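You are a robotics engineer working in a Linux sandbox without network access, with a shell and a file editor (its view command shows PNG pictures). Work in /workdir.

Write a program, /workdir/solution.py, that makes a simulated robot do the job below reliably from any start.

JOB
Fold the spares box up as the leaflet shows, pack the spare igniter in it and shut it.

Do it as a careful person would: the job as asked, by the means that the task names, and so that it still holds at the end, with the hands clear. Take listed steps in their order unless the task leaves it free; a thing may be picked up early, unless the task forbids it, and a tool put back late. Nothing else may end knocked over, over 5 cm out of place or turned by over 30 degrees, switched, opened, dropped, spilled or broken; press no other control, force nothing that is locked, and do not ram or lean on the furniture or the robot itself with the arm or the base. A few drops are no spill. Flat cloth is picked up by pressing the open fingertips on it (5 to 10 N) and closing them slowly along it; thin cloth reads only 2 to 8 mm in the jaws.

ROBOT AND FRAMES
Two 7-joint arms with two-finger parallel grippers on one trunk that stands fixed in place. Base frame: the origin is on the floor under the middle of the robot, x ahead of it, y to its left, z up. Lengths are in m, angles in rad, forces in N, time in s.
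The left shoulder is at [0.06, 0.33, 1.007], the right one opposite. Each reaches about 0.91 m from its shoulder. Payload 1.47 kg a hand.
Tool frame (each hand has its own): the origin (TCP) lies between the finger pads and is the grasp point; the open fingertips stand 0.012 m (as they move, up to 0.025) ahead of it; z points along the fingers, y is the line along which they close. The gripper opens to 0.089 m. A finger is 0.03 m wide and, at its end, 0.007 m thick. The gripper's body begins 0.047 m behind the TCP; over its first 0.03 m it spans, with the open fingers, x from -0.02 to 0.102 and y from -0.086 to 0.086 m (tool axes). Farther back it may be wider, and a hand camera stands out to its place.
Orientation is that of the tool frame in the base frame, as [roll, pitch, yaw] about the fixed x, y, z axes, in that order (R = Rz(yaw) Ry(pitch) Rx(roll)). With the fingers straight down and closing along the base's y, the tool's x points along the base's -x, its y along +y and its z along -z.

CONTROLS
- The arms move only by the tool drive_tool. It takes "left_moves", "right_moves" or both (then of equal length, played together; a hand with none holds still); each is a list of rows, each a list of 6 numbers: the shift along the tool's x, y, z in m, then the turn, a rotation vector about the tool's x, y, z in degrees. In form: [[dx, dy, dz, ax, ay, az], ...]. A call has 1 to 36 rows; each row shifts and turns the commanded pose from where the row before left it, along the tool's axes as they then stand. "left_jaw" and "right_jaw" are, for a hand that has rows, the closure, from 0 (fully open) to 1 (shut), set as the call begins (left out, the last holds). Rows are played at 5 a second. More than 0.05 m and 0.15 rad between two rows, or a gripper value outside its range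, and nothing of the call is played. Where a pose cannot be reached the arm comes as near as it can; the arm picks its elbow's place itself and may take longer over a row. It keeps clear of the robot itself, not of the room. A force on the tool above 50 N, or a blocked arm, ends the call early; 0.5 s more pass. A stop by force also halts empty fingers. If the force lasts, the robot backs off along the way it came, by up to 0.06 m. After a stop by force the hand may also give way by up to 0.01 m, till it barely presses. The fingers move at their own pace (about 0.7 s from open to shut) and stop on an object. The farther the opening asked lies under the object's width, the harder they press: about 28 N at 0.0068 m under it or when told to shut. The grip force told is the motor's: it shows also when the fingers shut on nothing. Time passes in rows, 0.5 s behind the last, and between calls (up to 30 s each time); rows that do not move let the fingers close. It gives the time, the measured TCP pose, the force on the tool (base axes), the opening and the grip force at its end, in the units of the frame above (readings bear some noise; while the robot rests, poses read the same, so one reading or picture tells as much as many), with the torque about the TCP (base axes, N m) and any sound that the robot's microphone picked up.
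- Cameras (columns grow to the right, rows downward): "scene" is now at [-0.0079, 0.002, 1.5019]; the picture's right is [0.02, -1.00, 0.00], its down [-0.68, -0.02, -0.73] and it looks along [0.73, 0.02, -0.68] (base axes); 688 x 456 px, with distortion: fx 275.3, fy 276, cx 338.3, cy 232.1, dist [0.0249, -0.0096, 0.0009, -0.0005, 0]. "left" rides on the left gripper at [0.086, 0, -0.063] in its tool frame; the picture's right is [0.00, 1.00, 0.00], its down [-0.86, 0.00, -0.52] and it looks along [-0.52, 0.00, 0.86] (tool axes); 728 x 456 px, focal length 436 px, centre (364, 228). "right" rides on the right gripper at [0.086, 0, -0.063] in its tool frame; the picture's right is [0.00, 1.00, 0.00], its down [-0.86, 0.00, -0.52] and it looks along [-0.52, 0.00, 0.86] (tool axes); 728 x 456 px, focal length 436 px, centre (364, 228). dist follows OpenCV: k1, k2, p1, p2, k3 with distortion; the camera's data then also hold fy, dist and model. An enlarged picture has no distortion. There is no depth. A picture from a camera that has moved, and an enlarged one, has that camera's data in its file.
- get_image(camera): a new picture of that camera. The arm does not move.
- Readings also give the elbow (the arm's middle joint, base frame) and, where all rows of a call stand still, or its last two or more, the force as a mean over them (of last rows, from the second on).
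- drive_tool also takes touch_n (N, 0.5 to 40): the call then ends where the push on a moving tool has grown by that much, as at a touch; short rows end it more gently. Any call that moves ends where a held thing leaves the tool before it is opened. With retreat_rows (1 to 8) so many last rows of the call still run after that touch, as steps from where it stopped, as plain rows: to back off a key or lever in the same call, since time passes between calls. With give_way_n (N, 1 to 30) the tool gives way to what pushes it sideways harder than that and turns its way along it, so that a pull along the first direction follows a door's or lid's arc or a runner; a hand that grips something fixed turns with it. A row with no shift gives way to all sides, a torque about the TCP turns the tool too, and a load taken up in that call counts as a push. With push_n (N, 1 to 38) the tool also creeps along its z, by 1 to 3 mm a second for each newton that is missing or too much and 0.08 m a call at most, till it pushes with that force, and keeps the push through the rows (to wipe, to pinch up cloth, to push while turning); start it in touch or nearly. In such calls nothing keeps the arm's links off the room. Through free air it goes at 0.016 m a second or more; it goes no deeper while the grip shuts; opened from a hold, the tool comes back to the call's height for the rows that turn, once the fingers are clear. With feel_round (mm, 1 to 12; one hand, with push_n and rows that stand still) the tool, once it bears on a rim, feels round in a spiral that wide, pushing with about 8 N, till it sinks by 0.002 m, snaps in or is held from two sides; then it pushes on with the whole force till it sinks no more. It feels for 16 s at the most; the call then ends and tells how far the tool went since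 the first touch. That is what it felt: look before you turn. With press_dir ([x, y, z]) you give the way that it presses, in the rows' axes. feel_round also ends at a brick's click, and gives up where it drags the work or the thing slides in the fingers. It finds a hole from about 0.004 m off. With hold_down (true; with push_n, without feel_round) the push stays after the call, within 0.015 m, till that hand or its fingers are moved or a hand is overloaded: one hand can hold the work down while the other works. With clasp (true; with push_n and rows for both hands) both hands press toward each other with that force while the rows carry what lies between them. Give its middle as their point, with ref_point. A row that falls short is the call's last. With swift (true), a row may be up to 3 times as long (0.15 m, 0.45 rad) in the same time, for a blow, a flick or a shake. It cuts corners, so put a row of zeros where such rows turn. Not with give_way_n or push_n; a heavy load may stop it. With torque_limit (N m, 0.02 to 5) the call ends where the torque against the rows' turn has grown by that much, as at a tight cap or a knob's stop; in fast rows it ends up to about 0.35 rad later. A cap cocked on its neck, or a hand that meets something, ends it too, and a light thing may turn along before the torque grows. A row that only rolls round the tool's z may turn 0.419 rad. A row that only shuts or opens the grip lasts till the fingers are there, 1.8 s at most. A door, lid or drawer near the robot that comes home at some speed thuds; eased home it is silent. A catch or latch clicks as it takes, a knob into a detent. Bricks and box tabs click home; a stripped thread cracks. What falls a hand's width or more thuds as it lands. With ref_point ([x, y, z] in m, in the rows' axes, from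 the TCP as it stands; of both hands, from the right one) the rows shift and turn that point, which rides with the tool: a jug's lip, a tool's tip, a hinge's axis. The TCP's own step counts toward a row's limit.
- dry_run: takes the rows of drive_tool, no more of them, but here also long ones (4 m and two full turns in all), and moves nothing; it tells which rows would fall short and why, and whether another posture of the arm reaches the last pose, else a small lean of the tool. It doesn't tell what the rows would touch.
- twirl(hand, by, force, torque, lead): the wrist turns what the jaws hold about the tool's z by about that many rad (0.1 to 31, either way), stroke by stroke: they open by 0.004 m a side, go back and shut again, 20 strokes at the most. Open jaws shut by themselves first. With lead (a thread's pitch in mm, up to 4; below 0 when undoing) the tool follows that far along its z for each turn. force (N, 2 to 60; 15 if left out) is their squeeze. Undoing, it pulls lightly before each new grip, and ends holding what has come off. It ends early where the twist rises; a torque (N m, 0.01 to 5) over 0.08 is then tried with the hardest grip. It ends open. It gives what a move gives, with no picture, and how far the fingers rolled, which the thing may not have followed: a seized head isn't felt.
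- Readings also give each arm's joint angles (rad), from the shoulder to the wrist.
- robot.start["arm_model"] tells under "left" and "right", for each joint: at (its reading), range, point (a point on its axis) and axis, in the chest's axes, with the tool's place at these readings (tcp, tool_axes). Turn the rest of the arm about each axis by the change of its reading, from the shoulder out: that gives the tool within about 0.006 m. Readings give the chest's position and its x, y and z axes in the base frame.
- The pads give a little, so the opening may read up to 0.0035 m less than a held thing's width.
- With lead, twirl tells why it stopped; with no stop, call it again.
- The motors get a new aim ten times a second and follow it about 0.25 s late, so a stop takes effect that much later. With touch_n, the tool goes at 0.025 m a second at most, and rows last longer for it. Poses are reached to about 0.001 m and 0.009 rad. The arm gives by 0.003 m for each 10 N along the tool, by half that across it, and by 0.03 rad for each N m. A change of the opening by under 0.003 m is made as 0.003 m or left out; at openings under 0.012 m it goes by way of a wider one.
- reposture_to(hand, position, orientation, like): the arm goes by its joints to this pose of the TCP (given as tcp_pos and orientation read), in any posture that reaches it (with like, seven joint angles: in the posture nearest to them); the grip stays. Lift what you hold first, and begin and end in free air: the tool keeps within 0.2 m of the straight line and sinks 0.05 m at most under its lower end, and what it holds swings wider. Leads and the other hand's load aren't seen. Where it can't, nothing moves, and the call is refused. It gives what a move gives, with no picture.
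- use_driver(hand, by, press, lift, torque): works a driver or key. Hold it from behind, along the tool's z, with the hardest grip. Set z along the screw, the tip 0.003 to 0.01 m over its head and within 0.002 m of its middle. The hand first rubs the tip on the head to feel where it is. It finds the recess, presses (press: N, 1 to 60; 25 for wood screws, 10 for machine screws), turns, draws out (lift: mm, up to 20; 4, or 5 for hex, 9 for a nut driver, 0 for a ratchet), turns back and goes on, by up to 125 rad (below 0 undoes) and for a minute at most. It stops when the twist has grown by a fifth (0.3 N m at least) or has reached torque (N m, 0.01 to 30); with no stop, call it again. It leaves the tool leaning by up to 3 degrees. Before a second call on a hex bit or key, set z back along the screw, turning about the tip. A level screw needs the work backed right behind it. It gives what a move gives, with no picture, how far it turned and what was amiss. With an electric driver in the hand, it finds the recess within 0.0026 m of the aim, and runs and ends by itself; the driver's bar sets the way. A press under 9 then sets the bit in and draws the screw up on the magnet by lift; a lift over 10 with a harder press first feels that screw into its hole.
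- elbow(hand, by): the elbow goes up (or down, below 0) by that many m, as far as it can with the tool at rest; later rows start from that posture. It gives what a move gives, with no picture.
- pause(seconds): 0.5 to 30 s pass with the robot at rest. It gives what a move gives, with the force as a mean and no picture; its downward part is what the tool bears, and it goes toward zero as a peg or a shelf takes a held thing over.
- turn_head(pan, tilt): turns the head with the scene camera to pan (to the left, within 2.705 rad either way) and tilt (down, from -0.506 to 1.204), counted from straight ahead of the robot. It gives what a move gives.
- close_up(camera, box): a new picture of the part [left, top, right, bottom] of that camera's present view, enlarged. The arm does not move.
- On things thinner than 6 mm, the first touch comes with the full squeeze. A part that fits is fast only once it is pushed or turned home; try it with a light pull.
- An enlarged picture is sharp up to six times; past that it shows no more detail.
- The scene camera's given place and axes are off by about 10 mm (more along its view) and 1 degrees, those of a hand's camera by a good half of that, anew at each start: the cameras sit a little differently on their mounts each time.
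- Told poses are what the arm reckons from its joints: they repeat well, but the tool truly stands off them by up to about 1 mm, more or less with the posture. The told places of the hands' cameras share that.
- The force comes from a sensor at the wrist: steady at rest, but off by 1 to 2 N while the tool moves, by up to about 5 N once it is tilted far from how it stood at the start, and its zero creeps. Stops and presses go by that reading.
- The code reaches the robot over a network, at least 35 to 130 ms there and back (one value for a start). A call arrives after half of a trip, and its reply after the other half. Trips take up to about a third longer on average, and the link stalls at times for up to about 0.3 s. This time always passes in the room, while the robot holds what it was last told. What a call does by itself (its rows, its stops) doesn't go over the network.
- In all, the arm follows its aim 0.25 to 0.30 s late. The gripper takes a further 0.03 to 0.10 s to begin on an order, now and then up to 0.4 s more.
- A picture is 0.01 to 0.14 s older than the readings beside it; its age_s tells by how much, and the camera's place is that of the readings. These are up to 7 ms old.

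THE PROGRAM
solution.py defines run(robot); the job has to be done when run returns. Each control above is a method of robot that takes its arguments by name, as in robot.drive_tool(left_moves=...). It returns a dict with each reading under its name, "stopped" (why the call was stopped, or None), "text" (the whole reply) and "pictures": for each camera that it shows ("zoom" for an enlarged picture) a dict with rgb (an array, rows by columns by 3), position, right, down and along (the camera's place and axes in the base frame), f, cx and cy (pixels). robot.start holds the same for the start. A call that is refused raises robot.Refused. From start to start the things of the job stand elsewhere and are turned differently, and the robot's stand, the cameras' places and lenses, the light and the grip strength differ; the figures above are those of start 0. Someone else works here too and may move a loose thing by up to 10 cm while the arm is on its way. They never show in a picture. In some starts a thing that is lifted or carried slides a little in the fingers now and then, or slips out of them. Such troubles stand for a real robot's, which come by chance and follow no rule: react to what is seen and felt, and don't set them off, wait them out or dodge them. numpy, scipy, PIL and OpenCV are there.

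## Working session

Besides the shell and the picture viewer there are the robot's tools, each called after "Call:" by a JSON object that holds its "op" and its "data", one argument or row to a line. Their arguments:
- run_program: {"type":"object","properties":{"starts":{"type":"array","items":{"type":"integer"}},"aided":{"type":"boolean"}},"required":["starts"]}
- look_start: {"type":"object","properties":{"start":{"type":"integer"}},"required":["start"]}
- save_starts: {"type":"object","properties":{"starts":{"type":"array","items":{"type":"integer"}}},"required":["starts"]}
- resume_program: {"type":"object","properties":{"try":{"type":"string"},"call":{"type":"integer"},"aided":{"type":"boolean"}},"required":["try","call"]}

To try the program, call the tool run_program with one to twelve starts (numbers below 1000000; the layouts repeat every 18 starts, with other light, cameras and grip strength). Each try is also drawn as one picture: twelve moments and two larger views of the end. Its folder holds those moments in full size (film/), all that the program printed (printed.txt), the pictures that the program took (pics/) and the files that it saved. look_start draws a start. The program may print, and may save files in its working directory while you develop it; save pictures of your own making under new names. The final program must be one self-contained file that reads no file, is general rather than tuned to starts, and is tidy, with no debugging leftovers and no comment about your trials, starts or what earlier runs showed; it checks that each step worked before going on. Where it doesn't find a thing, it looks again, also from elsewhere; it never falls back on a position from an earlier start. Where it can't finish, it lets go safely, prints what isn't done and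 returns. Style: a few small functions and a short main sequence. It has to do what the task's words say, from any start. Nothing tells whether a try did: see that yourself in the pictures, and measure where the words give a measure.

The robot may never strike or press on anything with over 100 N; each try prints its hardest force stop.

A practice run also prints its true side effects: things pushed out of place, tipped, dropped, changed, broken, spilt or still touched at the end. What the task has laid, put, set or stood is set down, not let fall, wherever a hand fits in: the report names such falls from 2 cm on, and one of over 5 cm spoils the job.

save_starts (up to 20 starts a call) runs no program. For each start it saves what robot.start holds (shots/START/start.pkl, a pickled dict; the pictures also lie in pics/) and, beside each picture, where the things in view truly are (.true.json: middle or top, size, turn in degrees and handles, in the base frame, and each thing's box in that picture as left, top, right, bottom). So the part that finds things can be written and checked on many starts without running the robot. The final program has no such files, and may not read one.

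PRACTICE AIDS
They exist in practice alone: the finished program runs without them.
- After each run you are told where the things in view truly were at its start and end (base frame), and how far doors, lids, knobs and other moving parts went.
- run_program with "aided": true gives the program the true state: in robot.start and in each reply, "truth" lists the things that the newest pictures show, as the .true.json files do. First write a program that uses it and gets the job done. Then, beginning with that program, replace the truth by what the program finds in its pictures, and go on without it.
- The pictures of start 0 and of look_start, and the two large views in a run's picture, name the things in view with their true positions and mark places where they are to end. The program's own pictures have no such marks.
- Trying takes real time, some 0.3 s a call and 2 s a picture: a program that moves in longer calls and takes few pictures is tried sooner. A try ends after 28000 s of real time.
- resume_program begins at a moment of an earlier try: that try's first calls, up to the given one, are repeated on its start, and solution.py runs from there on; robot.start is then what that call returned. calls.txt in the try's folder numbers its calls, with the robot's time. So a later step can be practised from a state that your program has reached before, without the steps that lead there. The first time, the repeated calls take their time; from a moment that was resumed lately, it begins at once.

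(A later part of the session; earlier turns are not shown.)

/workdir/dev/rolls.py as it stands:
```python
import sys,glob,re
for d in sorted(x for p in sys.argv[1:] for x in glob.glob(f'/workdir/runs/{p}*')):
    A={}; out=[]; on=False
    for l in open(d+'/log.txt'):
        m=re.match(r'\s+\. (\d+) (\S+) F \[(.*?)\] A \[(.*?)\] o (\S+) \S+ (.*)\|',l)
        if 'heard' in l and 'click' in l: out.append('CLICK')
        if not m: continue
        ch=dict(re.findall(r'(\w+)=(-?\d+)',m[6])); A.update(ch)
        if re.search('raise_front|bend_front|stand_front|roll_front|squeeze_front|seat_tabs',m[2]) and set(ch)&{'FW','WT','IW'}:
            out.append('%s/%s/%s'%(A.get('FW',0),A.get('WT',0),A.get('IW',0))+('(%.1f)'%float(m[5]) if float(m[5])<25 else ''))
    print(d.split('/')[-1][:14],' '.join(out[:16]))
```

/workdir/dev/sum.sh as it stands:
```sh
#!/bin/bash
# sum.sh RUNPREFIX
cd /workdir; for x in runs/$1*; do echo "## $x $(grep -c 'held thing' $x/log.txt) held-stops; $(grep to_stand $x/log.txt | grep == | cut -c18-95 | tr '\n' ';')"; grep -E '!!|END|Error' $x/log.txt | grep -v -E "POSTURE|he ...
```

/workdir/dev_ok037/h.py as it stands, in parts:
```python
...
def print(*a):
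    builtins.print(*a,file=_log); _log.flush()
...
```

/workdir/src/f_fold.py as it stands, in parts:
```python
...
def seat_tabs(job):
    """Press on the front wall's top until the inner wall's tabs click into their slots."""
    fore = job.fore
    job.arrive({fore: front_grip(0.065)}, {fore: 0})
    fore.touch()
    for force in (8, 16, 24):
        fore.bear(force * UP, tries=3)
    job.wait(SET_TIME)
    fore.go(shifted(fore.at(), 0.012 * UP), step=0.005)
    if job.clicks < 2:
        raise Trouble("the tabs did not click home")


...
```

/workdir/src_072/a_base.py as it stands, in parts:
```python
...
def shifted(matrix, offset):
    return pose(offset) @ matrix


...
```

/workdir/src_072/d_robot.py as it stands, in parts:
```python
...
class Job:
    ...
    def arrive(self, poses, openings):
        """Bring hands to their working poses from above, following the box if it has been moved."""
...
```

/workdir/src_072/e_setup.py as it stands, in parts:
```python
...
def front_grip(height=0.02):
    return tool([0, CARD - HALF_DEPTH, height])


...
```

Call:
{"op": "run_program", "data": {
  "starts": [2018,2019,2008,2020,2021,2023],
  "aided": true
}}

```text
start 2018: the program ran to its end; ended at 871 s after 400 calls; force stops 0; side effects: none; picture: runs/077_start2018/film.png
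truly, at the start (base frame, m): spares box middle [0.428, -0.006, 0.741], turned -55.0 degrees; spare igniter middle [0.444, -0.241, 0.756], turned -78.0 degrees; spares box inside top [0.43, -0.005, 0.743], turned -55.0 degrees; spares box left lid wing middle [0.518, 0.178, 0.741], turned to 0.0 degrees (shut 90.0, open 0.0); spares box lid middle [0.573, 0.094, 0.741], turned to -0.0 degrees (shut 90.0, open 0.0); spares box left back ear middle [0.439, 0.136, 0.741], turned to 0.0 degrees (shut 90.0, open 0.0); spares box lid flap middle [0.639, 0.141, 0.741], turned to 0.0 degrees (shut 90.0, open 0.0); spares box back wall middle [0.503, 0.046, 0.741], turned to -0.0 degrees (shut 90.0, open 0.0); leaflet middle [0.788, 0.102, 0.873], turned -93.0 degrees; spares box right lid wing middle [0.632, 0.014, 0.741], turned to 0.0 degrees (shut 90.0, open 0.0); spares box left side middle [0.365, 0.085, 0.741], turned to 0.0 degrees (shut 90.0, open 0.0); spares box right front ear middle [0.415, -0.15, 0.741], turned to -0.0 degrees (shut 90.0, open 0.0); spares box right back ear middle [0.565, -0.045, 0.741], turned to 0.0 degrees (shut 90.0, open 0.0); spares box right side middle [0.491, -0.097, 0.741], turned to 0.0 degrees (shut 90.0, open 0.0); spares box wall top middle [0.331, -0.073, 0.741], turned to -0.0 degrees (shut 90.0, open 0.0); spares box inner wall middle [0.309, -0.089, 0.741], turned to -0.0 degrees (shut 90.0, open 0.0)
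truly, at the end (base frame, m): spares box middle [0.377, 0.031, 0.741], turned 2.0 degrees; spares box inside top [0.377, 0.033, 0.743], turned 2.0 degrees; spares box back wall middle [0.375, 0.098, 0.766], turned to 87.4 degrees (shut 90.0, open 0.0)
truly, parts that move: spares box left lid wing turns from 90 (shut) to 0 (open) degrees: 0 at the start, 0 to 152.2 on the way, 89.9 at the end; spares box lid turns from 90 (shut) to 0 (open) degrees: -0 at the start, -0.2 to 92.8 on the way, 92.8 at the end; spares box left back ear turns from 90 (shut) to 0 (open) degrees: 0 at the start, -24.4 to 146.3 on the way, 89.4 at the end; spares box lid flap turns from 90 (shut) to 0 (open) degrees: 0 at the start, 0 to 100.8 on the way, 86.8 at the end; spares box back wall turns from 90 (shut) to 0 (open) degrees: -0 at the start, -0.2 to 90.5 on the way, 87.4 at the end; spares box right lid wing turns from 90 (shut) to 0 (open) degrees: 0 at the start, 0 to 154.2 on the way, 91.1 at the end; spares box left side turns from 90 (shut) to 0 (open) degrees: 0 at the start, 0 to 144.8 on the way, 89.2 at the end; spares box right front ear turns from 90 (shut) to 0 (open) degrees: -0 at the start, -23.3 to 144.9 on the way, 89.6 at the end

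start 2019: the program ran to its end; ended at 863 s after 387 calls; force stops 0; side effects: none; picture: runs/077_start2019/film.png
truly, at the start (base frame, m): spares box middle [0.478, 0.163, 0.741], turned -164.0 degrees; spare igniter middle [0.663, -0.305, 0.756], turned -169.0 degrees; spares box inside top [0.478, 0.162, 0.743], turned -164.0 degrees; spares box right side middle [0.372, 0.132, 0.741], turned to 0.0 degrees (shut 90.0, open 0.0); spares box back wall middle [0.503, 0.076, 0.741], turned to -0.0 degrees (shut 90.0, open 0.0); spares box front wall middle [0.453, 0.251, 0.741], turned to -0.0 degrees (shut 90.0, open 0.0); spares box right back ear middle [0.397, 0.046, 0.741], turned to 0.0 degrees (shut 90.0, open 0.0); spares box right front ear middle [0.346, 0.221, 0.741], turned to -0.0 degrees (shut 90.0, open 0.0); spares box wall top middle [0.445, 0.277, 0.741], turned to -0.0 degrees (shut 90.0, open 0.0); spares box left side middle [0.584, 0.194, 0.741], turned to 0.0 degrees (shut 90.0, open 0.0); spares box inner wall middle [0.437, 0.303, 0.741], turned to 0.0 degrees (shut 90.0, open 0.0); spares box left back ear middle [0.609, 0.108, 0.741], turned to 0.0 degrees (shut 90.0, open 0.0); spares box lid middle [0.527, -0.006, 0.741], turned to -0.0 degrees (shut 90.0, open 0.0); spares box left front ear middle [0.558, 0.283, 0.741], turned to -0.0 degrees (shut 90.0, open 0.0); spares box right lid wing middle [0.432, -0.037, 0.741], turned to 0.0 degrees (shut 90.0, open 0.0); scrap tray middle [0.62, -0.9, 0.757], turned -90.0 degrees
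truly, at the end (base frame, m): spares box middle [0.431, -0.027, 0.741], turned 179.0 degrees; spare igniter middle [0.43, -0.025, 0.759], turned 178.0 degrees
truly, parts that move: spares box right side turns from 90 (shut) to 0 (open) degrees: 0 at the start, 0 to 144.4 on the way, 89.2 at the end; spares box back wall turns from 90 (shut) to 0 (open) degrees: -0 at the start, -0.1 to 90.5 on the way, 87.3 at the end; spares box front wall turns from 90 (shut) to 0 (open) degrees: -0 at the start, -0.1 to 90.5 on the way, 89.4 at the end; spares box right back ear turns from 90 (shut) to 0 (open) degrees: 0 at the start, -23.2 to 144.7 on the way, 89.4 at the end; spares box right front ear turns from 90 (shut) to 0 (open) degrees: -0 at the start, -23.2 to 145 on the way, 89.6 at the end; spares box wall top turns from 90 (shut) to 0 (open) degrees: -0 at the start, -0 to 98.2 on the way, 87.4 at the end; spares box left side turns from 90 (shut) to 0 (open) degrees: 0 at the start, 0 to 146 on the way, 89.5 at the end; spares box inner wall turns from 90 (shut) to 0 (open) degrees: 0 at the start, -1.5 to 108.8 on the way, 91.7 at the end

start 2008: the program ran to its end; ended at 816 s after 393 calls; force stops 0; side effects: none; picture: runs/077_start2008/film.png
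truly, at the start (base frame, m): spares box middle [0.597, 0.236, 0.741], turned -177.0 degrees; spare igniter middle [0.487, -0.064, 0.756], turned 72.0 degrees; spares box inside top [0.597, 0.234, 0.743], turned -177.0 degrees; spares box right front ear middle [0.482, 0.323, 0.741], turned to -0.0 degrees (shut 90.0, open 0.0); spares box front wall middle [0.593, 0.326, 0.741], turned to -0.0 degrees (shut 90.0, open 0.0); spares box wall top middle [0.591, 0.354, 0.741], turned to -0.0 degrees (shut 90.0, open 0.0); spares box inner wall middle [0.59, 0.381, 0.741], turned to 0.0 degrees (shut 90.0, open 0.0); spares box right side middle [0.486, 0.23, 0.741], turned to 0.0 degrees (shut 90.0, open 0.0); spares box left front ear middle [0.703, 0.333, 0.741], turned to -0.0 degrees (shut 90.0, open 0.0); spares box right back ear middle [0.491, 0.14, 0.741], turned to 0.0 degrees (shut 90.0, open 0.0); spares box back wall middle [0.601, 0.145, 0.741], turned to -0.0 degrees (shut 90.0, open 0.0); spares box left side middle [0.707, 0.241, 0.741], turned to 0.0 degrees (shut 90.0, open 0.0); spares box right lid wing middle [0.505, 0.052, 0.741], turned to 0.0 degrees (shut 90.0, open 0.0); spares box lid flap middle [0.609, -0.021, 0.741], turned to 0.0 degrees (shut 90.0, open 0.0); leaflet middle [0.832, 0.249, 0.873], turned -92.0 degrees; spares box left back ear middle [0.711, 0.151, 0.741], turned to 0.0 degrees (shut 90.0, open 0.0)
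truly, at the end (base frame, m): spares box middle [0.423, -0.008, 0.741], turned -177.0 degrees; spare igniter middle [0.427, -0.006, 0.759], turned -177.0 degrees; scrap tray middle [0.62, -0.7, 0.757], turned -90.0 degrees
truly, parts that move: spares box right front ear turns from 90 (shut) to 0 (open) degrees: -0 at the start, -25.2 to 143.2 on the way, 89.6 at the end; spares box front wall turns from 90 (shut) to 0 (open) degrees: -0 at the start, -0.1 to 90.6 on the way, 89.4 at the end; spares box wall top turns from 90 (shut) to 0 (open) degrees: -0 at the start, -0.1 to 98.4 on the way, 85.6 at the end; spares box inner wall turns from 90 (shut) to 0 (open) degrees: 0 at the start, -1 to 109.5 on the way, 93.6 at the end; spares box right side turns from 90 (shut) to 0 (open) degrees: 0 at the start, 0 to 145.1 on the way, 89.2 at the end; spares box left front ear turns from 90 (shut) to 0 (open) degrees: -0 at the start, -25.4 to 146.9 on the way, 89.6 at the end; spares box right back ear turns from 90 (shut) to 0 (open) degrees: 0 at the start, -25.1 to 146.8 on the way, 89.5 at the end; spares box back wall turns from 90 (shut) to 0 (open) degrees: -0 at the start, -0.1 to 90.5 on the way, 87.4 at the end

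start 2020: the program ran to its end; ended at 834 s after 394 calls; force stops 0; side effects: none; picture: runs/077_start2020/film.png
truly, at the start (base frame, m): spares box middle [0.537, 0.276, 0.741], turned -21.0 degrees; spare igniter middle [0.544, -0.068, 0.756], turned 88.0 degrees; spares box inside top [0.537, 0.278, 0.743], turned -21.0 degrees; spares box left side middle [0.433, 0.315, 0.741], turned to 0.0 degrees (shut 90.0, open 0.0); spares box left back ear middle [0.465, 0.4, 0.741], turned to 0.0 degrees (shut 90.0, open 0.0); spares box left front ear middle [0.401, 0.229, 0.741], turned to -0.0 degrees (shut 90.0, open 0.0); spares box back wall middle [0.569, 0.361, 0.741], turned to -0.0 degrees (shut 90.0, open 0.0); spares box left lid wing middle [0.507, 0.479, 0.741], turned to 0.0 degrees (shut 90.0, open 0.0); spares box front wall middle [0.505, 0.191, 0.741], turned to -0.0 degrees (shut 90.0, open 0.0); spares box lid middle [0.599, 0.441, 0.741], turned to -0.0 degrees (shut 90.0, open 0.0); spares box wall top middle [0.495, 0.166, 0.741], turned to -0.0 degrees (shut 90.0, open 0.0); spares box inner wall middle [0.485, 0.14, 0.741], turned to 0.0 degrees (shut 90.0, open 0.0); spares box right side middle [0.64, 0.237, 0.741], turned to 0.0 degrees (shut 90.0, open 0.0); spares box right back ear middle [0.672, 0.321, 0.741], turned to 0.0 degrees (shut 90.0, open 0.0); spares box lid flap middle [0.628, 0.517, 0.741], turned to 0.0 degrees (shut 90.0, open 0.0); spares box right front ear middle [0.607, 0.15, 0.741], turned to -0.0 degrees (shut 90.0, open 0.0)
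truly, at the end (base frame, m): spares box middle [0.482, 0.032, 0.741], turned 0.0 degrees
truly, parts that move: spares box left side turns from 90 (shut) to 0 (open) degrees: 0 at the start, 0 to 145.1 on the way, 89.2 at the end; spares box left back ear turns from 90 (shut) to 0 (open) degrees: 0 at the start, -25.2 to 145.7 on the way, 89.4 at the end; spares box left front ear turns from 90 (shut) to 0 (open) degrees: -0 at the start, -25.2 to 143.5 on the way, 89.6 at the end; spares box back wall turns from 90 (shut) to 0 (open) degrees: -0 at the start, -0 to 90.5 on the way, 87.4 at the end; spares box left lid wing turns from 90 (shut) to 0 (open) degrees: 0 at the start, 0 to 156.1 on the way, 92.3 at the end; spares box front wall turns from 90 (shut) to 0 (open) degrees: -0 at the start, -0 to 90.7 on the way, 89.4 at the end; spares box lid turns from 90 (shut) to 0 (open) degrees: -0 at the start, -0.4 to 92.8 on the way, 92.8 at the end; spares box wall top turns from 90 (shut) to 0 (open) degrees: -0 at the start, -0.1 to 98.3 on the way, 85 at the end

start 2021: the program ran to its end; ended at 857 s after 407 calls; force stops 0; side effects: none; picture: runs/077_start2021/film.png
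truly, at the start (base frame, m): spares box middle [0.609, 0.18, 0.741], turned 39.0 degrees; spare igniter middle [0.657, -0.078, 0.756], turned 35.0 degrees; spares box inside top [0.608, 0.181, 0.743], turned 39.0 degrees; spares box left lid wing middle [0.418, 0.255, 0.741], turned to 0.0 degrees (shut 90.0, open 0.0); scrap tray middle [0.67, -0.8, 0.757], turned -90.0 degrees; spares box left back ear middle [0.466, 0.179, 0.741], turned to 0.0 degrees (shut 90.0, open 0.0); spares box lid middle [0.497, 0.316, 0.741], turned to -0.0 degrees (shut 90.0, open 0.0); spares box lid flap middle [0.446, 0.378, 0.741], turned to 0.0 degrees (shut 90.0, open 0.0); spares box back wall middle [0.551, 0.25, 0.741], turned to -0.0 degrees (shut 90.0, open 0.0); spares box left side middle [0.523, 0.109, 0.741], turned to 0.0 degrees (shut 90.0, open 0.0); spares box right lid wing middle [0.572, 0.381, 0.741], turned to 0.0 degrees (shut 90.0, open 0.0); spares box right back ear middle [0.637, 0.319, 0.741], turned to 0.0 degrees (shut 90.0, open 0.0)
truly, at the end (base frame, m): spares box middle [0.472, 0.028, 0.741], turned 1.0 degrees; spares box inside top [0.472, 0.03, 0.743], turned 1.0 degrees
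truly, parts that move: spares box left lid wing turns from 90 (shut) to 0 (open) degrees: 0 at the start, 0 to 153.5 on the way, 90.8 at the end; spares box left back ear turns from 90 (shut) to 0 (open) degrees: 0 at the start, -25.3 to 144.4 on the way, 89.4 at the end; spares box lid turns from 90 (shut) to 0 (open) degrees: -0 at the start, -0.3 to 92.6 on the way, 92.6 at the end; spares box lid flap turns from 90 (shut) to 0 (open) degrees: 0 at the start, -0.6 to 101.1 on the way, 86.9 at the end; spares box back wall turns from 90 (shut) to 0 (open) degrees: -0 at the start, -0.1 to 90.5 on the way, 87.4 at the end; spares box left side turns from 90 (shut) to 0 (open) degrees: 0 at the start, 0 to 145.2 on the way, 89.2 at the end; spares box right lid wing turns from 90 (shut) to 0 (open) degrees: 0 at the start, 0 to 152.1 on the way, 90.3 at the end; spares box right back ear turns from 90 (shut) to 0 (open) degrees: 0 at the start, -27.9 to 145.9 on the way, 89.4 at the end

start 2023: the program ran to its end; ended at 810 s after 390 calls; force stops 0; side effects: none; picture: runs/077_start2023/film.png
truly, at the start (base frame, m): spares box middle [0.625, 0.215, 0.741], turned -1.0 degrees; spare igniter middle [0.646, -0.096, 0.756], turned -153.0 degrees; spares box inside top [0.625, 0.217, 0.743], turned -1.0 degrees; spares box left side middle [0.515, 0.217, 0.741], turned to 0.0 degrees (shut 90.0, open 0.0); spares box left back ear middle [0.516, 0.307, 0.741], turned to 0.0 degrees (shut 90.0, open 0.0); spares box left front ear middle [0.513, 0.124, 0.741], turned to -0.0 degrees (shut 90.0, open 0.0); spares box left lid wing middle [0.529, 0.396, 0.741], turned to 0.0 degrees (shut 90.0, open 0.0); spares box back wall middle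 [0.627, 0.306, 0.741], turned to -0.0 degrees (shut 90.0, open 0.0); spares box front wall middle [0.624, 0.124, 0.741], turned to -0.0 degrees (shut 90.0, open 0.0); spares box lid middle [0.628, 0.391, 0.741], turned to -0.0 degrees (shut 90.0, open 0.0); spares box wall top middle [0.623, 0.097, 0.741], turned to -0.0 degrees (shut 90.0, open 0.0)
truly, at the end (base frame, m): spares box middle [0.477, 0.028, 0.741], turned -2.0 degrees
truly, parts that move: spares box left side turns from 90 (shut) to 0 (open) degrees: 0 at the start, 0 to 145 on the way, 89.3 at the end; spares box left back ear turns from 90 (shut) to 0 (open) degrees: 0 at the start, -24.9 to 147.4 on the way, 89.4 at the end; spares box left front ear turns from 90 (shut) to 0 (open) degrees: -0 at the start, -24.9 to 142.3 on the way, 89.6 at the end; spares box left lid wing turns from 90 (shut) to 0 (open) degrees: 0 at the start, 0 to 154.3 on the way, 91.3 at the end; spares box back wall turns from 90 (shut) to 0 (open) degrees: -0 at the start, -0.1 to 90.5 on the way, 87.4 at the end; spares box front wall turns from 90 (shut) to 0 (open) degrees: -0 at the start, -0 to 90.8 on the way, 89.4 at the end; spares box lid turns from 90 (shut) to 0 (open) degrees: -0 at the start, -0.3 to 92.9 on the way, 92.9 at the end; spares box wall top turns from 90 (shut) to 0 (open) degrees: -0 at the start, -0.1 to 98.4 on the way, 83.7 at the end
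```

```bash
cd /workdir; dev/sum.sh 077; python3 dev/rolls.py 077; for d in runs/077*; do grep -E 'fold_side:99[0-9]|wait<fold_side|fold_ear:101[78]' $d/log.txt | grep -oE '(LS|RS|[lr]fe)=-?[0-9]+' | paste -sd' '; done
```

```text
## runs/077_start2008 0 held-stops; call 99 t 178 err [ 0.3  2.6 -0.6] 0.5 [432.3 -10.4 740.2] q;
END 393 
## runs/077_start2018 2 held-stops; call 113 t 213 err [-0.4  1.2 -0.9] 0.3 [381.6  31.2 739.9] q;
END 400 
## runs/077_start2019 2 held-stops; call 97 t 192 err [-0.6 -0.7  0.1] -0.2 [433.4 -28.7 740.9] q;
END 387 
## runs/077_start2020 1 held-stops; call 104 t 184 err [ 0.9 -1.4 -0.7] -0.4 [484.9  33.6 740.1] q;
END 394 
## runs/077_start2021 2 held-stops; call 114 t 205 err [-2.  -0.4  0.6] -0.3 [481.   30.6 740.4] q;
END 407 
## runs/077_start2023 1 held-stops; call 99 t 179 err [-1.3 -1.1 -0.9] 0.4 [480.7  30.9 739.9] q;
END 390 
077_start2008 47/48/11 55/48/11 24/24/1 68/37/6 91/44/8 91/92/10 91/96/12 91/98/28 91/98/37 91/98/49 91/98/58 89/88/74(22.3) 89/86/77(22.0) 89/75/104 CLICK
077_start2018 48/48/11 56/48/11 25/24/1 69/36/6 91/46/6 91/93/12 91/97/12 91/97/29 91/97/38 91/97/45 91/97/48 91/97/57 89/97/59 89/89/73(22.7) 89/87/76(22.4) 89/76/103
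077_start2019 43/55/11 51/55/11 22/28/1 64/44/6 90/50/8 90/94/10 90/97/12 90/97/28 90/97/38 90/97/49 90/97/58 90/97/60 90/91/71(23.9) 90/77/102 CLICK
077_start2020 46/51/11 54/51/11 24/25/1 68/39/6 91/47/6 91/92/10 91/97/13 91/97/28 91/97/38 91/97/46 91/97/48 91/97/59 89/81/85(20.0) 89/81/87(19.6) 89/77/102 CLICK
077_start2021 52/41/11 60/41/11 27/20/1 72/31/6 91/40/8 91/88/12 91/97/12 91/97/29 91/97/38 91/97/46 91/97/52 89/97/59 89/78/90(19.2) 89/74/107(9.1) 89/77/102 CLICK
077_start2023 49/46/11 56/46/11 25/23/1 70/34/5 91/43/7 91/83/12 91/97/12 91/97/28 91/97/41 91/97/43 91/97/49 91/97/58 89/88/74(22.7) 89/88/77(22.0) 89/76/102 CLICK
rfe=-25 RS=145 rfe=-11 RS=86 lfe=-25 LS=145 lfe=-12 LS=86 RS=87 LS=87 rfe=85 RS=87 lfe=88 LS=87
lfe=-24 LS=145 lfe=-11 LS=86 rfe=-23 RS=144 rfe=-10 RS=86 LS=87 RS=86 lfe=86 LS=87 rfe=86 RS=87
rfe=-23 rfe=-10 RS=86 lfe=-28 LS=146 lfe=-13 LS=87 RS=86 LS=87 rfe=86 RS=87 lfe=86
lfe=-25 lfe=-11 LS=86 rfe=-27 RS=146 rfe=-12 RS=87 LS=87 RS=87 lfe=85 LS=87 rfe=85
lfe=-25 LS=145 lfe=-12 LS=86 rfe=-28 RS=146 rfe=-13 RS=87 LS=87 lfe=87 LS=87 rfe=85
lfe=-25 LS=145 lfe=-11 LS=86 rfe=-24 RS=145 rfe=-11 RS=86 LS=87 RS=87 lfe=85 LS=87 rfe=86 RS=87
```

```bash
cd /workdir; cat src/e_setup.py; for s in 2023 2020 2008 2018; do echo "#### $s"; awk '/== roll_front/{f=1} f{print} /== seat_tabs/{if(f)exit}' runs/077_start$s/log.txt | cut -d'|' -f1 | cut -c1-150 | sed 's/A \[.*\] o//'; done
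```

```text
# ---------------------------------------------------------------- getting ready

def clear_the_view(job):
    """Take both arms aside into a posture that suits the work, and face the bench."""
    for hand in job.hands:
        hand.go(pose(hand.home()[:3, 3], hand.aim()[:3, :3]), OPEN)
        hand.untwist()
    job.call("turn_head", pan=0.0, tilt=0.92)
    job.scene = job.robot.get_image(camera="scene")["pictures"]["scene"]


def find_blank(job):
    """Find the flat blank, and from the way it lies give the hands their roles."""
    for view in job.views():
        box, _, share = fit_box(view, search_box(view, job.box, {}, range(0, 360, 4)), {}, rise=0.05)
        if share > 0.5:
            job.box = box @ np.diag([np.sign(box[0, 0]), 1, 1, 1])
            job.fore, job.aft = (job.right, job.left) if job.box[1, 1] > 0 else (job.left, job.right)
            return
    raise Trouble("the blank is not to be seen")


def calibrate(job):
    """Correct the scene camera by looking at the blank with a hand's camera from two sides."""
    for _ in range(3):
        x, y, z = apply(job.box, [0, 0.05, 0])
        hand = job.left if y > 0 else job.right
        views = []
        for facing, ahead in ((1, 0.04), (1, 0.18), (-1, -0.12)):
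            tip = [min(x, 0.5), y + ahead, z + 0.27]
            hand.go([job.to_box(tool(tip, camera=camera, opening=OPEN))
                     for camera in ([(1, 0)] if facing < 0 else []) + [(0, facing)]], OPEN)
            views.append(hand.view())
        job.go_home()
        scene = job.view(np.array([x, y, z]), 0.26)
        box, _, share = fit_box(scene, job.box, {}, rise=0.03)
        if share > 0.5 and np.linalg.norm(box[:2, 3] - job.box[:2, 3]) < 0.015:
            job.box, correction = align_cameras(views, scene, box)
            job.correction = correction @ job.correction
            return
        find_blank(job)
    raise Trouble("the blank did not lie still")


def pressing(job, hand, along, height):
    """A shut hand over a place on the blank's middle line."""
    tip = apply(job.box, [0, along, height])
    return job.to_box(tool(tip, hand.lean_to_reach(tip), (0, hand.side)))


def feel_level(job):
    """Touch the blank to learn the bench's true height."""
    hand = job.left if job.box[1, 3] > 0 else job.right
    job.arrive({hand: pressing(job, hand, 0, 0.04)}, {hand: 0})
    hand.touch(0.08)
    corners = apply(hand.at(), [[x, y, SHUT_TIP] for x in (-0.015, 0.015) for y in (-0.006, 0.006)])
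    rise = pose((corners[:, 2].min() - CARD + 0.001) * UP)
    job.box, job.correction = rise @ job.box, rise @ job.correction
    job.go_home()
    job.look()


def off_stand(job):
    """How far the box is from its stand, as a multiple of what is good enough."""
    shift, turn = twist(job.stand, job.box)
    return max(abs(shift[0]) / 0.005, abs(shift[1]) / 0.012, abs(turn[2]) / 2)


def drag(job):
    """Press on the blank near both its ends and slide it a hand's width, at most, toward its stand."""
    def outermost(*choices):
        on_bench = job.bench.room(apply(job.box, [[0, along, 0] for along in choices])) > 0.02
        return choices[on_bench.argmax()]

    places = {job.aft: outermost(0.25, 0.18, 0.09),
              job.fore: 0 if job.angles["front"] else outermost(-0.135, -0.09, 0)}
    job.arrive({hand: pressing(job, hand, along, 0.02) for hand, along in places.items()},
               dict.fromkeys(job.hands, 0))
    for hand in job.hands:
        hand.touch()
    for hand in job.hands:
        hand.bear(10 * UP, tries=3)
    tips = [hand.tip() for hand in job.hands]
    share = min(1.12, 0.11 / np.linalg.norm(apply(job.stand, tips) - apply(job.box, tips), axis=1).max())
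    way = np.linalg.inv(job.box) @ [between(job.box, job.stand, part) for part in np.linspace(0, share, 4)]
    job.go({hand: way @ hand.aim() for hand in job.hands}, step=0.005, turn=3, touch_n=35)
    job.box = between(job.box, job.stand, 0.85 * share)
    job.go({hand: shifted(hand.at(), 0.02 * UP) for hand in job.hands}, step=0.006)
    job.leave()


def front_grip(height=0.02):
    return tool([0, CARD - HALF_DEPTH, height])


def take_front_wall(job):
    """Pinch the middle of the finished front wall with the aft hand."""
    job.fore.go(tool([0, -0.3, 0.12], (0, -20)))
    job.arrive({job.aft: front_grip(0.07)}, {job.aft: 0.038})
    job.lower({job.aft: front_grip()})
    if not 0.007 < job.aft.grip(0) < 0.012:
        raise Trouble("the front wall is not between the fingers")


def release_front_wall(job):
    job.aft.grip(0.038)
    job.aft.go(front_grip(0.07), step=0.02)


def slide_tray(job):
    """Take a box whose lid no longer lies flat back to its stand by the front wall."""
    take_front_wall(job)
    job.box = job.stand
    job.aft.go(front_grip(), step=0.008, turn=2)
    release_front_wall(job)
    job.leave()


def move_to_stand(job):
    for _ in range(12):
        if off_stand(job) < 1:
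            return
        if job.angles["back"]:
            slide_tray(job)
        else:
            drag(job)
        job.look()
    raise Trouble("the box would not slide to its stand")


def alike(one, other):
    """Whether two places of the igniter are the same, as far as the fingers care."""
    return np.linalg.norm(one[:2, 3] - other[:2, 3]) < 0.015 and abs(one[:2, 0] @ other[:2, 0]) > cos(12)


def grasp_of(job, hand, igniter):
    """The hand's pose round the igniter, turned and tilted so that its bulk has room."""
    place, length = igniter[:3, 3], igniter[:2, 0]
    outward = unit(place[:2] - [0.06, 0.33 * hand.side])
    bulk = [[0.108, 0, -0.07], [0, 0.08, -0.05], [0, -0.08, -0.05], [-0.05, 0, -0.25]]
    options = []
    for camera in (length, -length):
        for tilt in (0, 15, 30) if camera @ outward > -0.4 else ():
            grasp = tool(place + (0.008 + 0.015 * sin(tilt)) * UP,
                         hand.lean_to_reach(place) - tilt * camera, camera, 0.044)
            room = np.minimum(job.bench.room(apply(grasp, bulk)), 0.025).sum()
            options.append((room + 0.005 * camera @ outward - 0.0004 * tilt, job.to_box(grasp)))
    return max(options, key=lambda option: option[0])[1]


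def pick_igniter(job, hand, igniter):
    """Take the igniter by its long sides, making sure from close above that it still lies there."""
    for _ in range(6):
        grasp = grasp_of(job, hand, igniter)
        hand.go(hand.way_to(shifted(grasp, 0.1 * UP)), 0.075)
        hand.go(shifted(grasp, 0.045 * UP), step=0.02)
        seen = igniter_in(hand.view())
        if seen is not None and alike(seen, igniter):
            if not hand.go(grasp, touch_n=4, step=0.005) and 0.028 < hand.grip(0) < 0.055:
                return
            hand.grip(0.075)
            seen = None
        hand.go(shifted(grasp, 0.1 * UP), step=0.02)
        if seen is None:
            job.go_home()
            seen = job.find_igniter(igniter[:3, 3])
        igniter = seen
    raise Trouble("the fingers did not get round the igniter")


def holding(hand, tip):
    """The hand's pose that holds the igniter level, with its length along X."""
    return tool(tip, (-np.degrees(np.arcsin(hand.aim()[2, 0])), 0), opening=0.044)


def carry_igniter(hand, way):
    """Carry the igniter along the way and set it down. If it lands on something, take it back."""
    hand.shift(0.03 * UP, step=0.015)
    way = [hand.aim(), *hand.way_to(way[0]), *way[1:]]
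    for poses in (way, way[::-1]):
        hand.go(poses, step=0.025, turn=5)
        held = hand.told("opening")
        if held < 0.025:
            raise Trouble("the igniter slipped from the fingers")
        hand.touch(0.08, 4)
        if hand.tip()[2] < 0.035:
            break
    hand.grip(held + 0.018)
    hand.shift(0.1 * UP, step=0.02)


def park_igniter(job):
    """Put the igniter where it is out of the way and the fore hand can fetch it."""
    boxes = [between(job.box, job.stand, share) for share in np.linspace(0, 1, 6)]
    spot = None
    for _ in range(6):
        igniter = job.find_igniter(spot)
        place = igniter[:3, 3]
        spot = choose_spot(job.bench, place, [job.fore.side], boxes, job.stand)
        if alike(igniter, pose(spot)):
            return place
        hand = job.fore
        if spare_reach(job.fore.side, place) < min(0, spare_reach(job.aft.side, place)):
            hand = job.aft
            spot = choose_spot(job.bench, place, [1, -1], [job.box])
        try:
            pick_igniter(job, hand, igniter)
            carry_igniter(hand, [job.to_box(holding(hand, spot + 0.04 * UP))])
        except Trouble:
            let_go(job)
        job.go_home()
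    raise Trouble("the igniter could not be put aside")


def let_go(job):
    """Put down or release whatever the hands have, and draw them back a little."""
    for hand in job.hands:
        opening = hand.told("opening")
        if hand.holds:
            if opening > 0.028:
                hand.shift(-0.08 * UP, touch_n=2, step=0.004)
            hand.grip(min(opening + 0.025, OPEN))
    job.go({hand: hand.at() @ pose(-0.04 * UP) for hand in job.hands}, step=0.01)
#### 2023
== roll_front() call 288 t 546 err [-2.5 -2.2 -0.9] -0.2 [476.5  32.8 739.9] q
    . 289 arrive:639 F [-0.5  0.1 -0.1]  0.0 0.0  
   fit q 0.97 
   look 290 err [-2.3 -2.3 -0.9] -0.2 off [-1.4  3. ] -2.0
    . 291 lower:624 F [-0.3 -0.  -0.3]  0.0 0.0  
  !! 292 shift<touch:487 heard: click, click
    . 292 shift<touch:487 F [-0.5  0.2  0.3]  0.0 0.0 WT=81 IW=98 
    . 293 shift<bear:496 F [-1.9 -0.2  5.2]  0.0 0.0  
    . 294 shift<bear:496 F [-1.3 -0.6  7.1]  0.0 0.0  
    . 295 shift<bear:496 F [-3.1 -1.2 12.7]  0.0 0.0  
    . 296 shift<bear:496 F [-2.  -1.4 14.4]  0.0 0.0  
    . 297 shift<bear:496 F [-0.7 -0.  15.2]  0.0 0.0  
    . 298 shift<bear:496 F [-2.7 -2.1 21.6]  0.0 0.0  
    . 299 shift<bear:496 F [-1.6 -2.3 22.7]  0.0 0.0  
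    . 300 shift<bear:496 F [-1.9 -1.2 24.1]  0.0 0.0  
    . 301 wait<seat_tabs:1105 F [-1.4 -1.  23.7]  0.0 0.0 WT=84 IW=96 
    . 302 seat_tabs:1106 F [-0.6 -0.1 -0.2]  0.0 0.0  
    . 303 leave:629 F [-0.5  0.3 -0.3]  0.0 0.0  
   fit q 0.97 {'front': 90, 'near side': 88, 'far side': 89}
   look 304 err [-2.2 -3.  -0.9] -0.1 off [-2.3  2.4] -1.9
== seat_tabs() call 304 t 576 err [-2.2 -3.  -0.9] -0.1 [475.8  32.  739.9] q
#### 2020
== roll_front() call 292 t 564 err [ 0.1 -2.2  0.3] -0.5 [485.1  32.8 740.1] q
    . 293 arrive:639 F [-0.2  0.1  0.1]  0.0 0.0  
   fit q 0.96 
   look 294 err [ 0.2 -2.2  0.3] -0.5 off [4.2 2.8] -0.5
    . 295 lower:624 F [-0.4  0.5 -0.2]  0.0 0.0  
  !! 296 shift<touch:487 heard: click, click
    . 296 shift<touch:487 F [-1.   0.3  0.7]  0.0 0.0 WT=81 IW=98 
    . 297 shift<bear:496 F [-0.7 -0.   4.6]  0.0 0.0  
    . 298 shift<bear:496 F [-2.3 -0.6  7.6]  0.0 0.0  
    . 299 shift<bear:496 F [-2.4 -0.4 12.3]  0.0 0.0  
    . 300 shift<bear:496 F [-3.1 -0.6 14.7]  0.0 0.0  
    . 301 shift<bear:496 F [-2.3 -0.8 15.8]  0.0 0.0  
    . 302 shift<bear:496 F [-2.6 -1.5 21. ]  0.0 0.0 WT=83 IW=96 
    . 303 shift<bear:496 F [-1.5 -0.7 22. ]  0.0 0.0  
    . 304 shift<bear:496 F [-2.2 -1.  23.9]  0.0 0.0  
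    . 305 wait<seat_tabs:1105 F [-1.7 -0.8 23.5]  0.0 0.0 WT=85 IW=94 
    . 306 seat_tabs:1106 F [-0.5  0.4  0.3]  0.0 0.0  
    . 307 leave:629 F [-0.3  0.3 -0.3]  0.0 0.0  
   fit q 0.96 {'front': 90, 'near side': 89, 'far side': 90}
   look 308 err [-0.1 -2.1 -0.7] 0.3 off [2.9 2.9] -0.7
== seat_tabs() call 308 t 594 err [-0.1 -2.1 -0.7] 0.3 [483.9  32.9 740.1] q
#### 2008
== roll_front() call 290 t 555 err [-0.6  0.8  0.4] 0.5 [423.4 -13.2 740.2] q
    . 291 arrive:639 F [ 0.1 -0.1 -0.3]  0.0 0.0  
   fit q 1.00 
   look 292 err [-0.5  0.9  0.4] 0.5 off [-6.5  3.1] -2.5
    . 293 lower:624 F [ 0.1 -0.1 -0.3]  0.0 0.0  
    . 294 shift<touch:487 F [-0.4 -0.1  0.1]  0.0 0.0 WT=80 IW=99 
  !! 295 shift<bear:496 heard: click, click
    . 295 shift<bear:496 F [-2.  -1.7  5.9]  0.0 0.0  
    . 296 shift<bear:496 F [-0.7 -0.6  5.6]  0.0 0.0  
    . 297 shift<bear:496 F [-1.4 -0.9  7.4]  0.0 0.0  
    . 298 shift<bear:496 F [-1.9 -0.7 12.4]  0.0 0.0  
    . 299 shift<bear:496 F [-3.1 -2.  16.6]  0.0 0.0  
    . 300 shift<bear:496 F [-1.4 -0.5 15.8]  0.0 0.0 WT=82 IW=97 
    . 301 shift<bear:496 F [-1.6 -2.  20.6]  0.0 0.0 WT=84 IW=95 
    . 302 shift<bear:496 F [-2.3 -1.  22.7]  0.0 0.0 WT=86 
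    . 303 shift<bear:496 F [-0.5 -0.5 21.8]  0.0 0.0 IW=93 
    . 304 wait<seat_tabs:1105 F [-0.3 -0.4 21.8]  0.0 0.0  
    . 305 seat_tabs:1106 F [-0.1  0.3 -0.1]  0.0 0.0  
    . 306 leave:629 F [ 0.5  0.3 -0.3]  0.0 0.0  
   fit q 0.99 {'front': 86, 'near side': 88, 'far side': 88}
   look 307 err [-0.7  0.5 -0.6] 0.7 off [-7.7  2.5] -2.7
== seat_tabs() call 307 t 586 err [-0.7  0.5 -0.6] 0.7 [422.3 -12.5 740.2] q
#### 2018
== roll_front() call 299 t 601 err [-1.7  0.1  0.1] 0.6 [376.3  30.1 739.9] q
    . 300 arrive:639 F [ 0.9 -0.1  0.1]  0.0 0.0  
   fit q 0.97 
   look 301 err [-1.6  0.2  0.1] 0.7 off [-2.2 -0.4] 0.4
    . 302 lower:624 F [ 0.9 -0.2  0.2]  0.0 0.0  
    . 303 shift<touch:487 F [ 0.9 -0.1  0.3]  0.0 0.0 WT=80 IW=99 
  !! 304 shift<bear:496 heard: click, click
    . 304 shift<bear:496 F [-0.9 -0.2  6. ]  0.0 0.0  
    . 305 shift<bear:496 F [-3.3 -1.6 12.7]  0.0 0.0  
    . 306 shift<bear:496 F [-2.4 -1.4 14.3]  0.0 0.0  
    . 307 shift<bear:496 F [-1.3 -1.9 15.6]  0.0 0.0  
    . 308 shift<bear:496 F [-3.1 -2.1 21.1]  0.0 0.0 WT=84 IW=95 
    . 309 shift<bear:496 F [-2.1 -1.1 22.4]  0.0 0.0 WT=86 
    . 310 shift<bear:496 F [-1.1 -1.6 24. ]  0.0 0.0 IW=93 
    . 311 wait<seat_tabs:1105 F [-0.5 -1.1 23.6]  0.0 0.0 WT=88 
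    . 312 seat_tabs:1106 F [ 0.8 -0.   0. ]  0.0 0.0 IW=91 
    . 313 leave:629 F [ 0.7 -0.   0.1]  0.0 0.0  
   fit q 0.97 {'front': 90, 'near side': 88, 'far side': 90}
   look 314 err [-1.3  0.5 -0.9] 0.6 off [-2.9 -1. ] 0.3
== seat_tabs() call 314 t 631 err [-1.3  0.5 -0.9] 0.6 [375.7  29.5 739.9] q
```

```bash
cd /workdir; python3 - <<'E'
s=open('src/f_fold.py').read()
s=s.replace("job.arrive({fore: front_grip(0.065)}, {fore: 0})","job.arrive({fore: shifted(front_grip(0.065), [0, 0.002, 0])}, {fore: 0})")
s=s.replace("for force in (8, 16, 24):","for force in (9, 18, 27):")
open('src/f_fold.py','w').write(s)
E
cp -r src src_077; dev/mk.sh dev
cat > dev/ends.py <<'E'
import sys,glob,re
for d in sorted(x for p in sys.argv[1:] for x in glob.glob(f'/workdir/runs/{p}*')):
    A={}; mx={}
    for l in open(d+'/log.txt'):
        for k,v in re.findall(r'\b(\w+)=(-?\d+)',l.split('|')[0]): A[k]=int(v); mx[k]=max(mx.get(k,0),int(v))
    print(d.split('/')[-1],' '.join(f'{k}={A.get(k)}' for k in 'FW WT IW LS RS BW LID flap lw rw'.split()),'max',mx.get('LS'),mx.get('RS'))
E
```

```text
1461 solution.py
```

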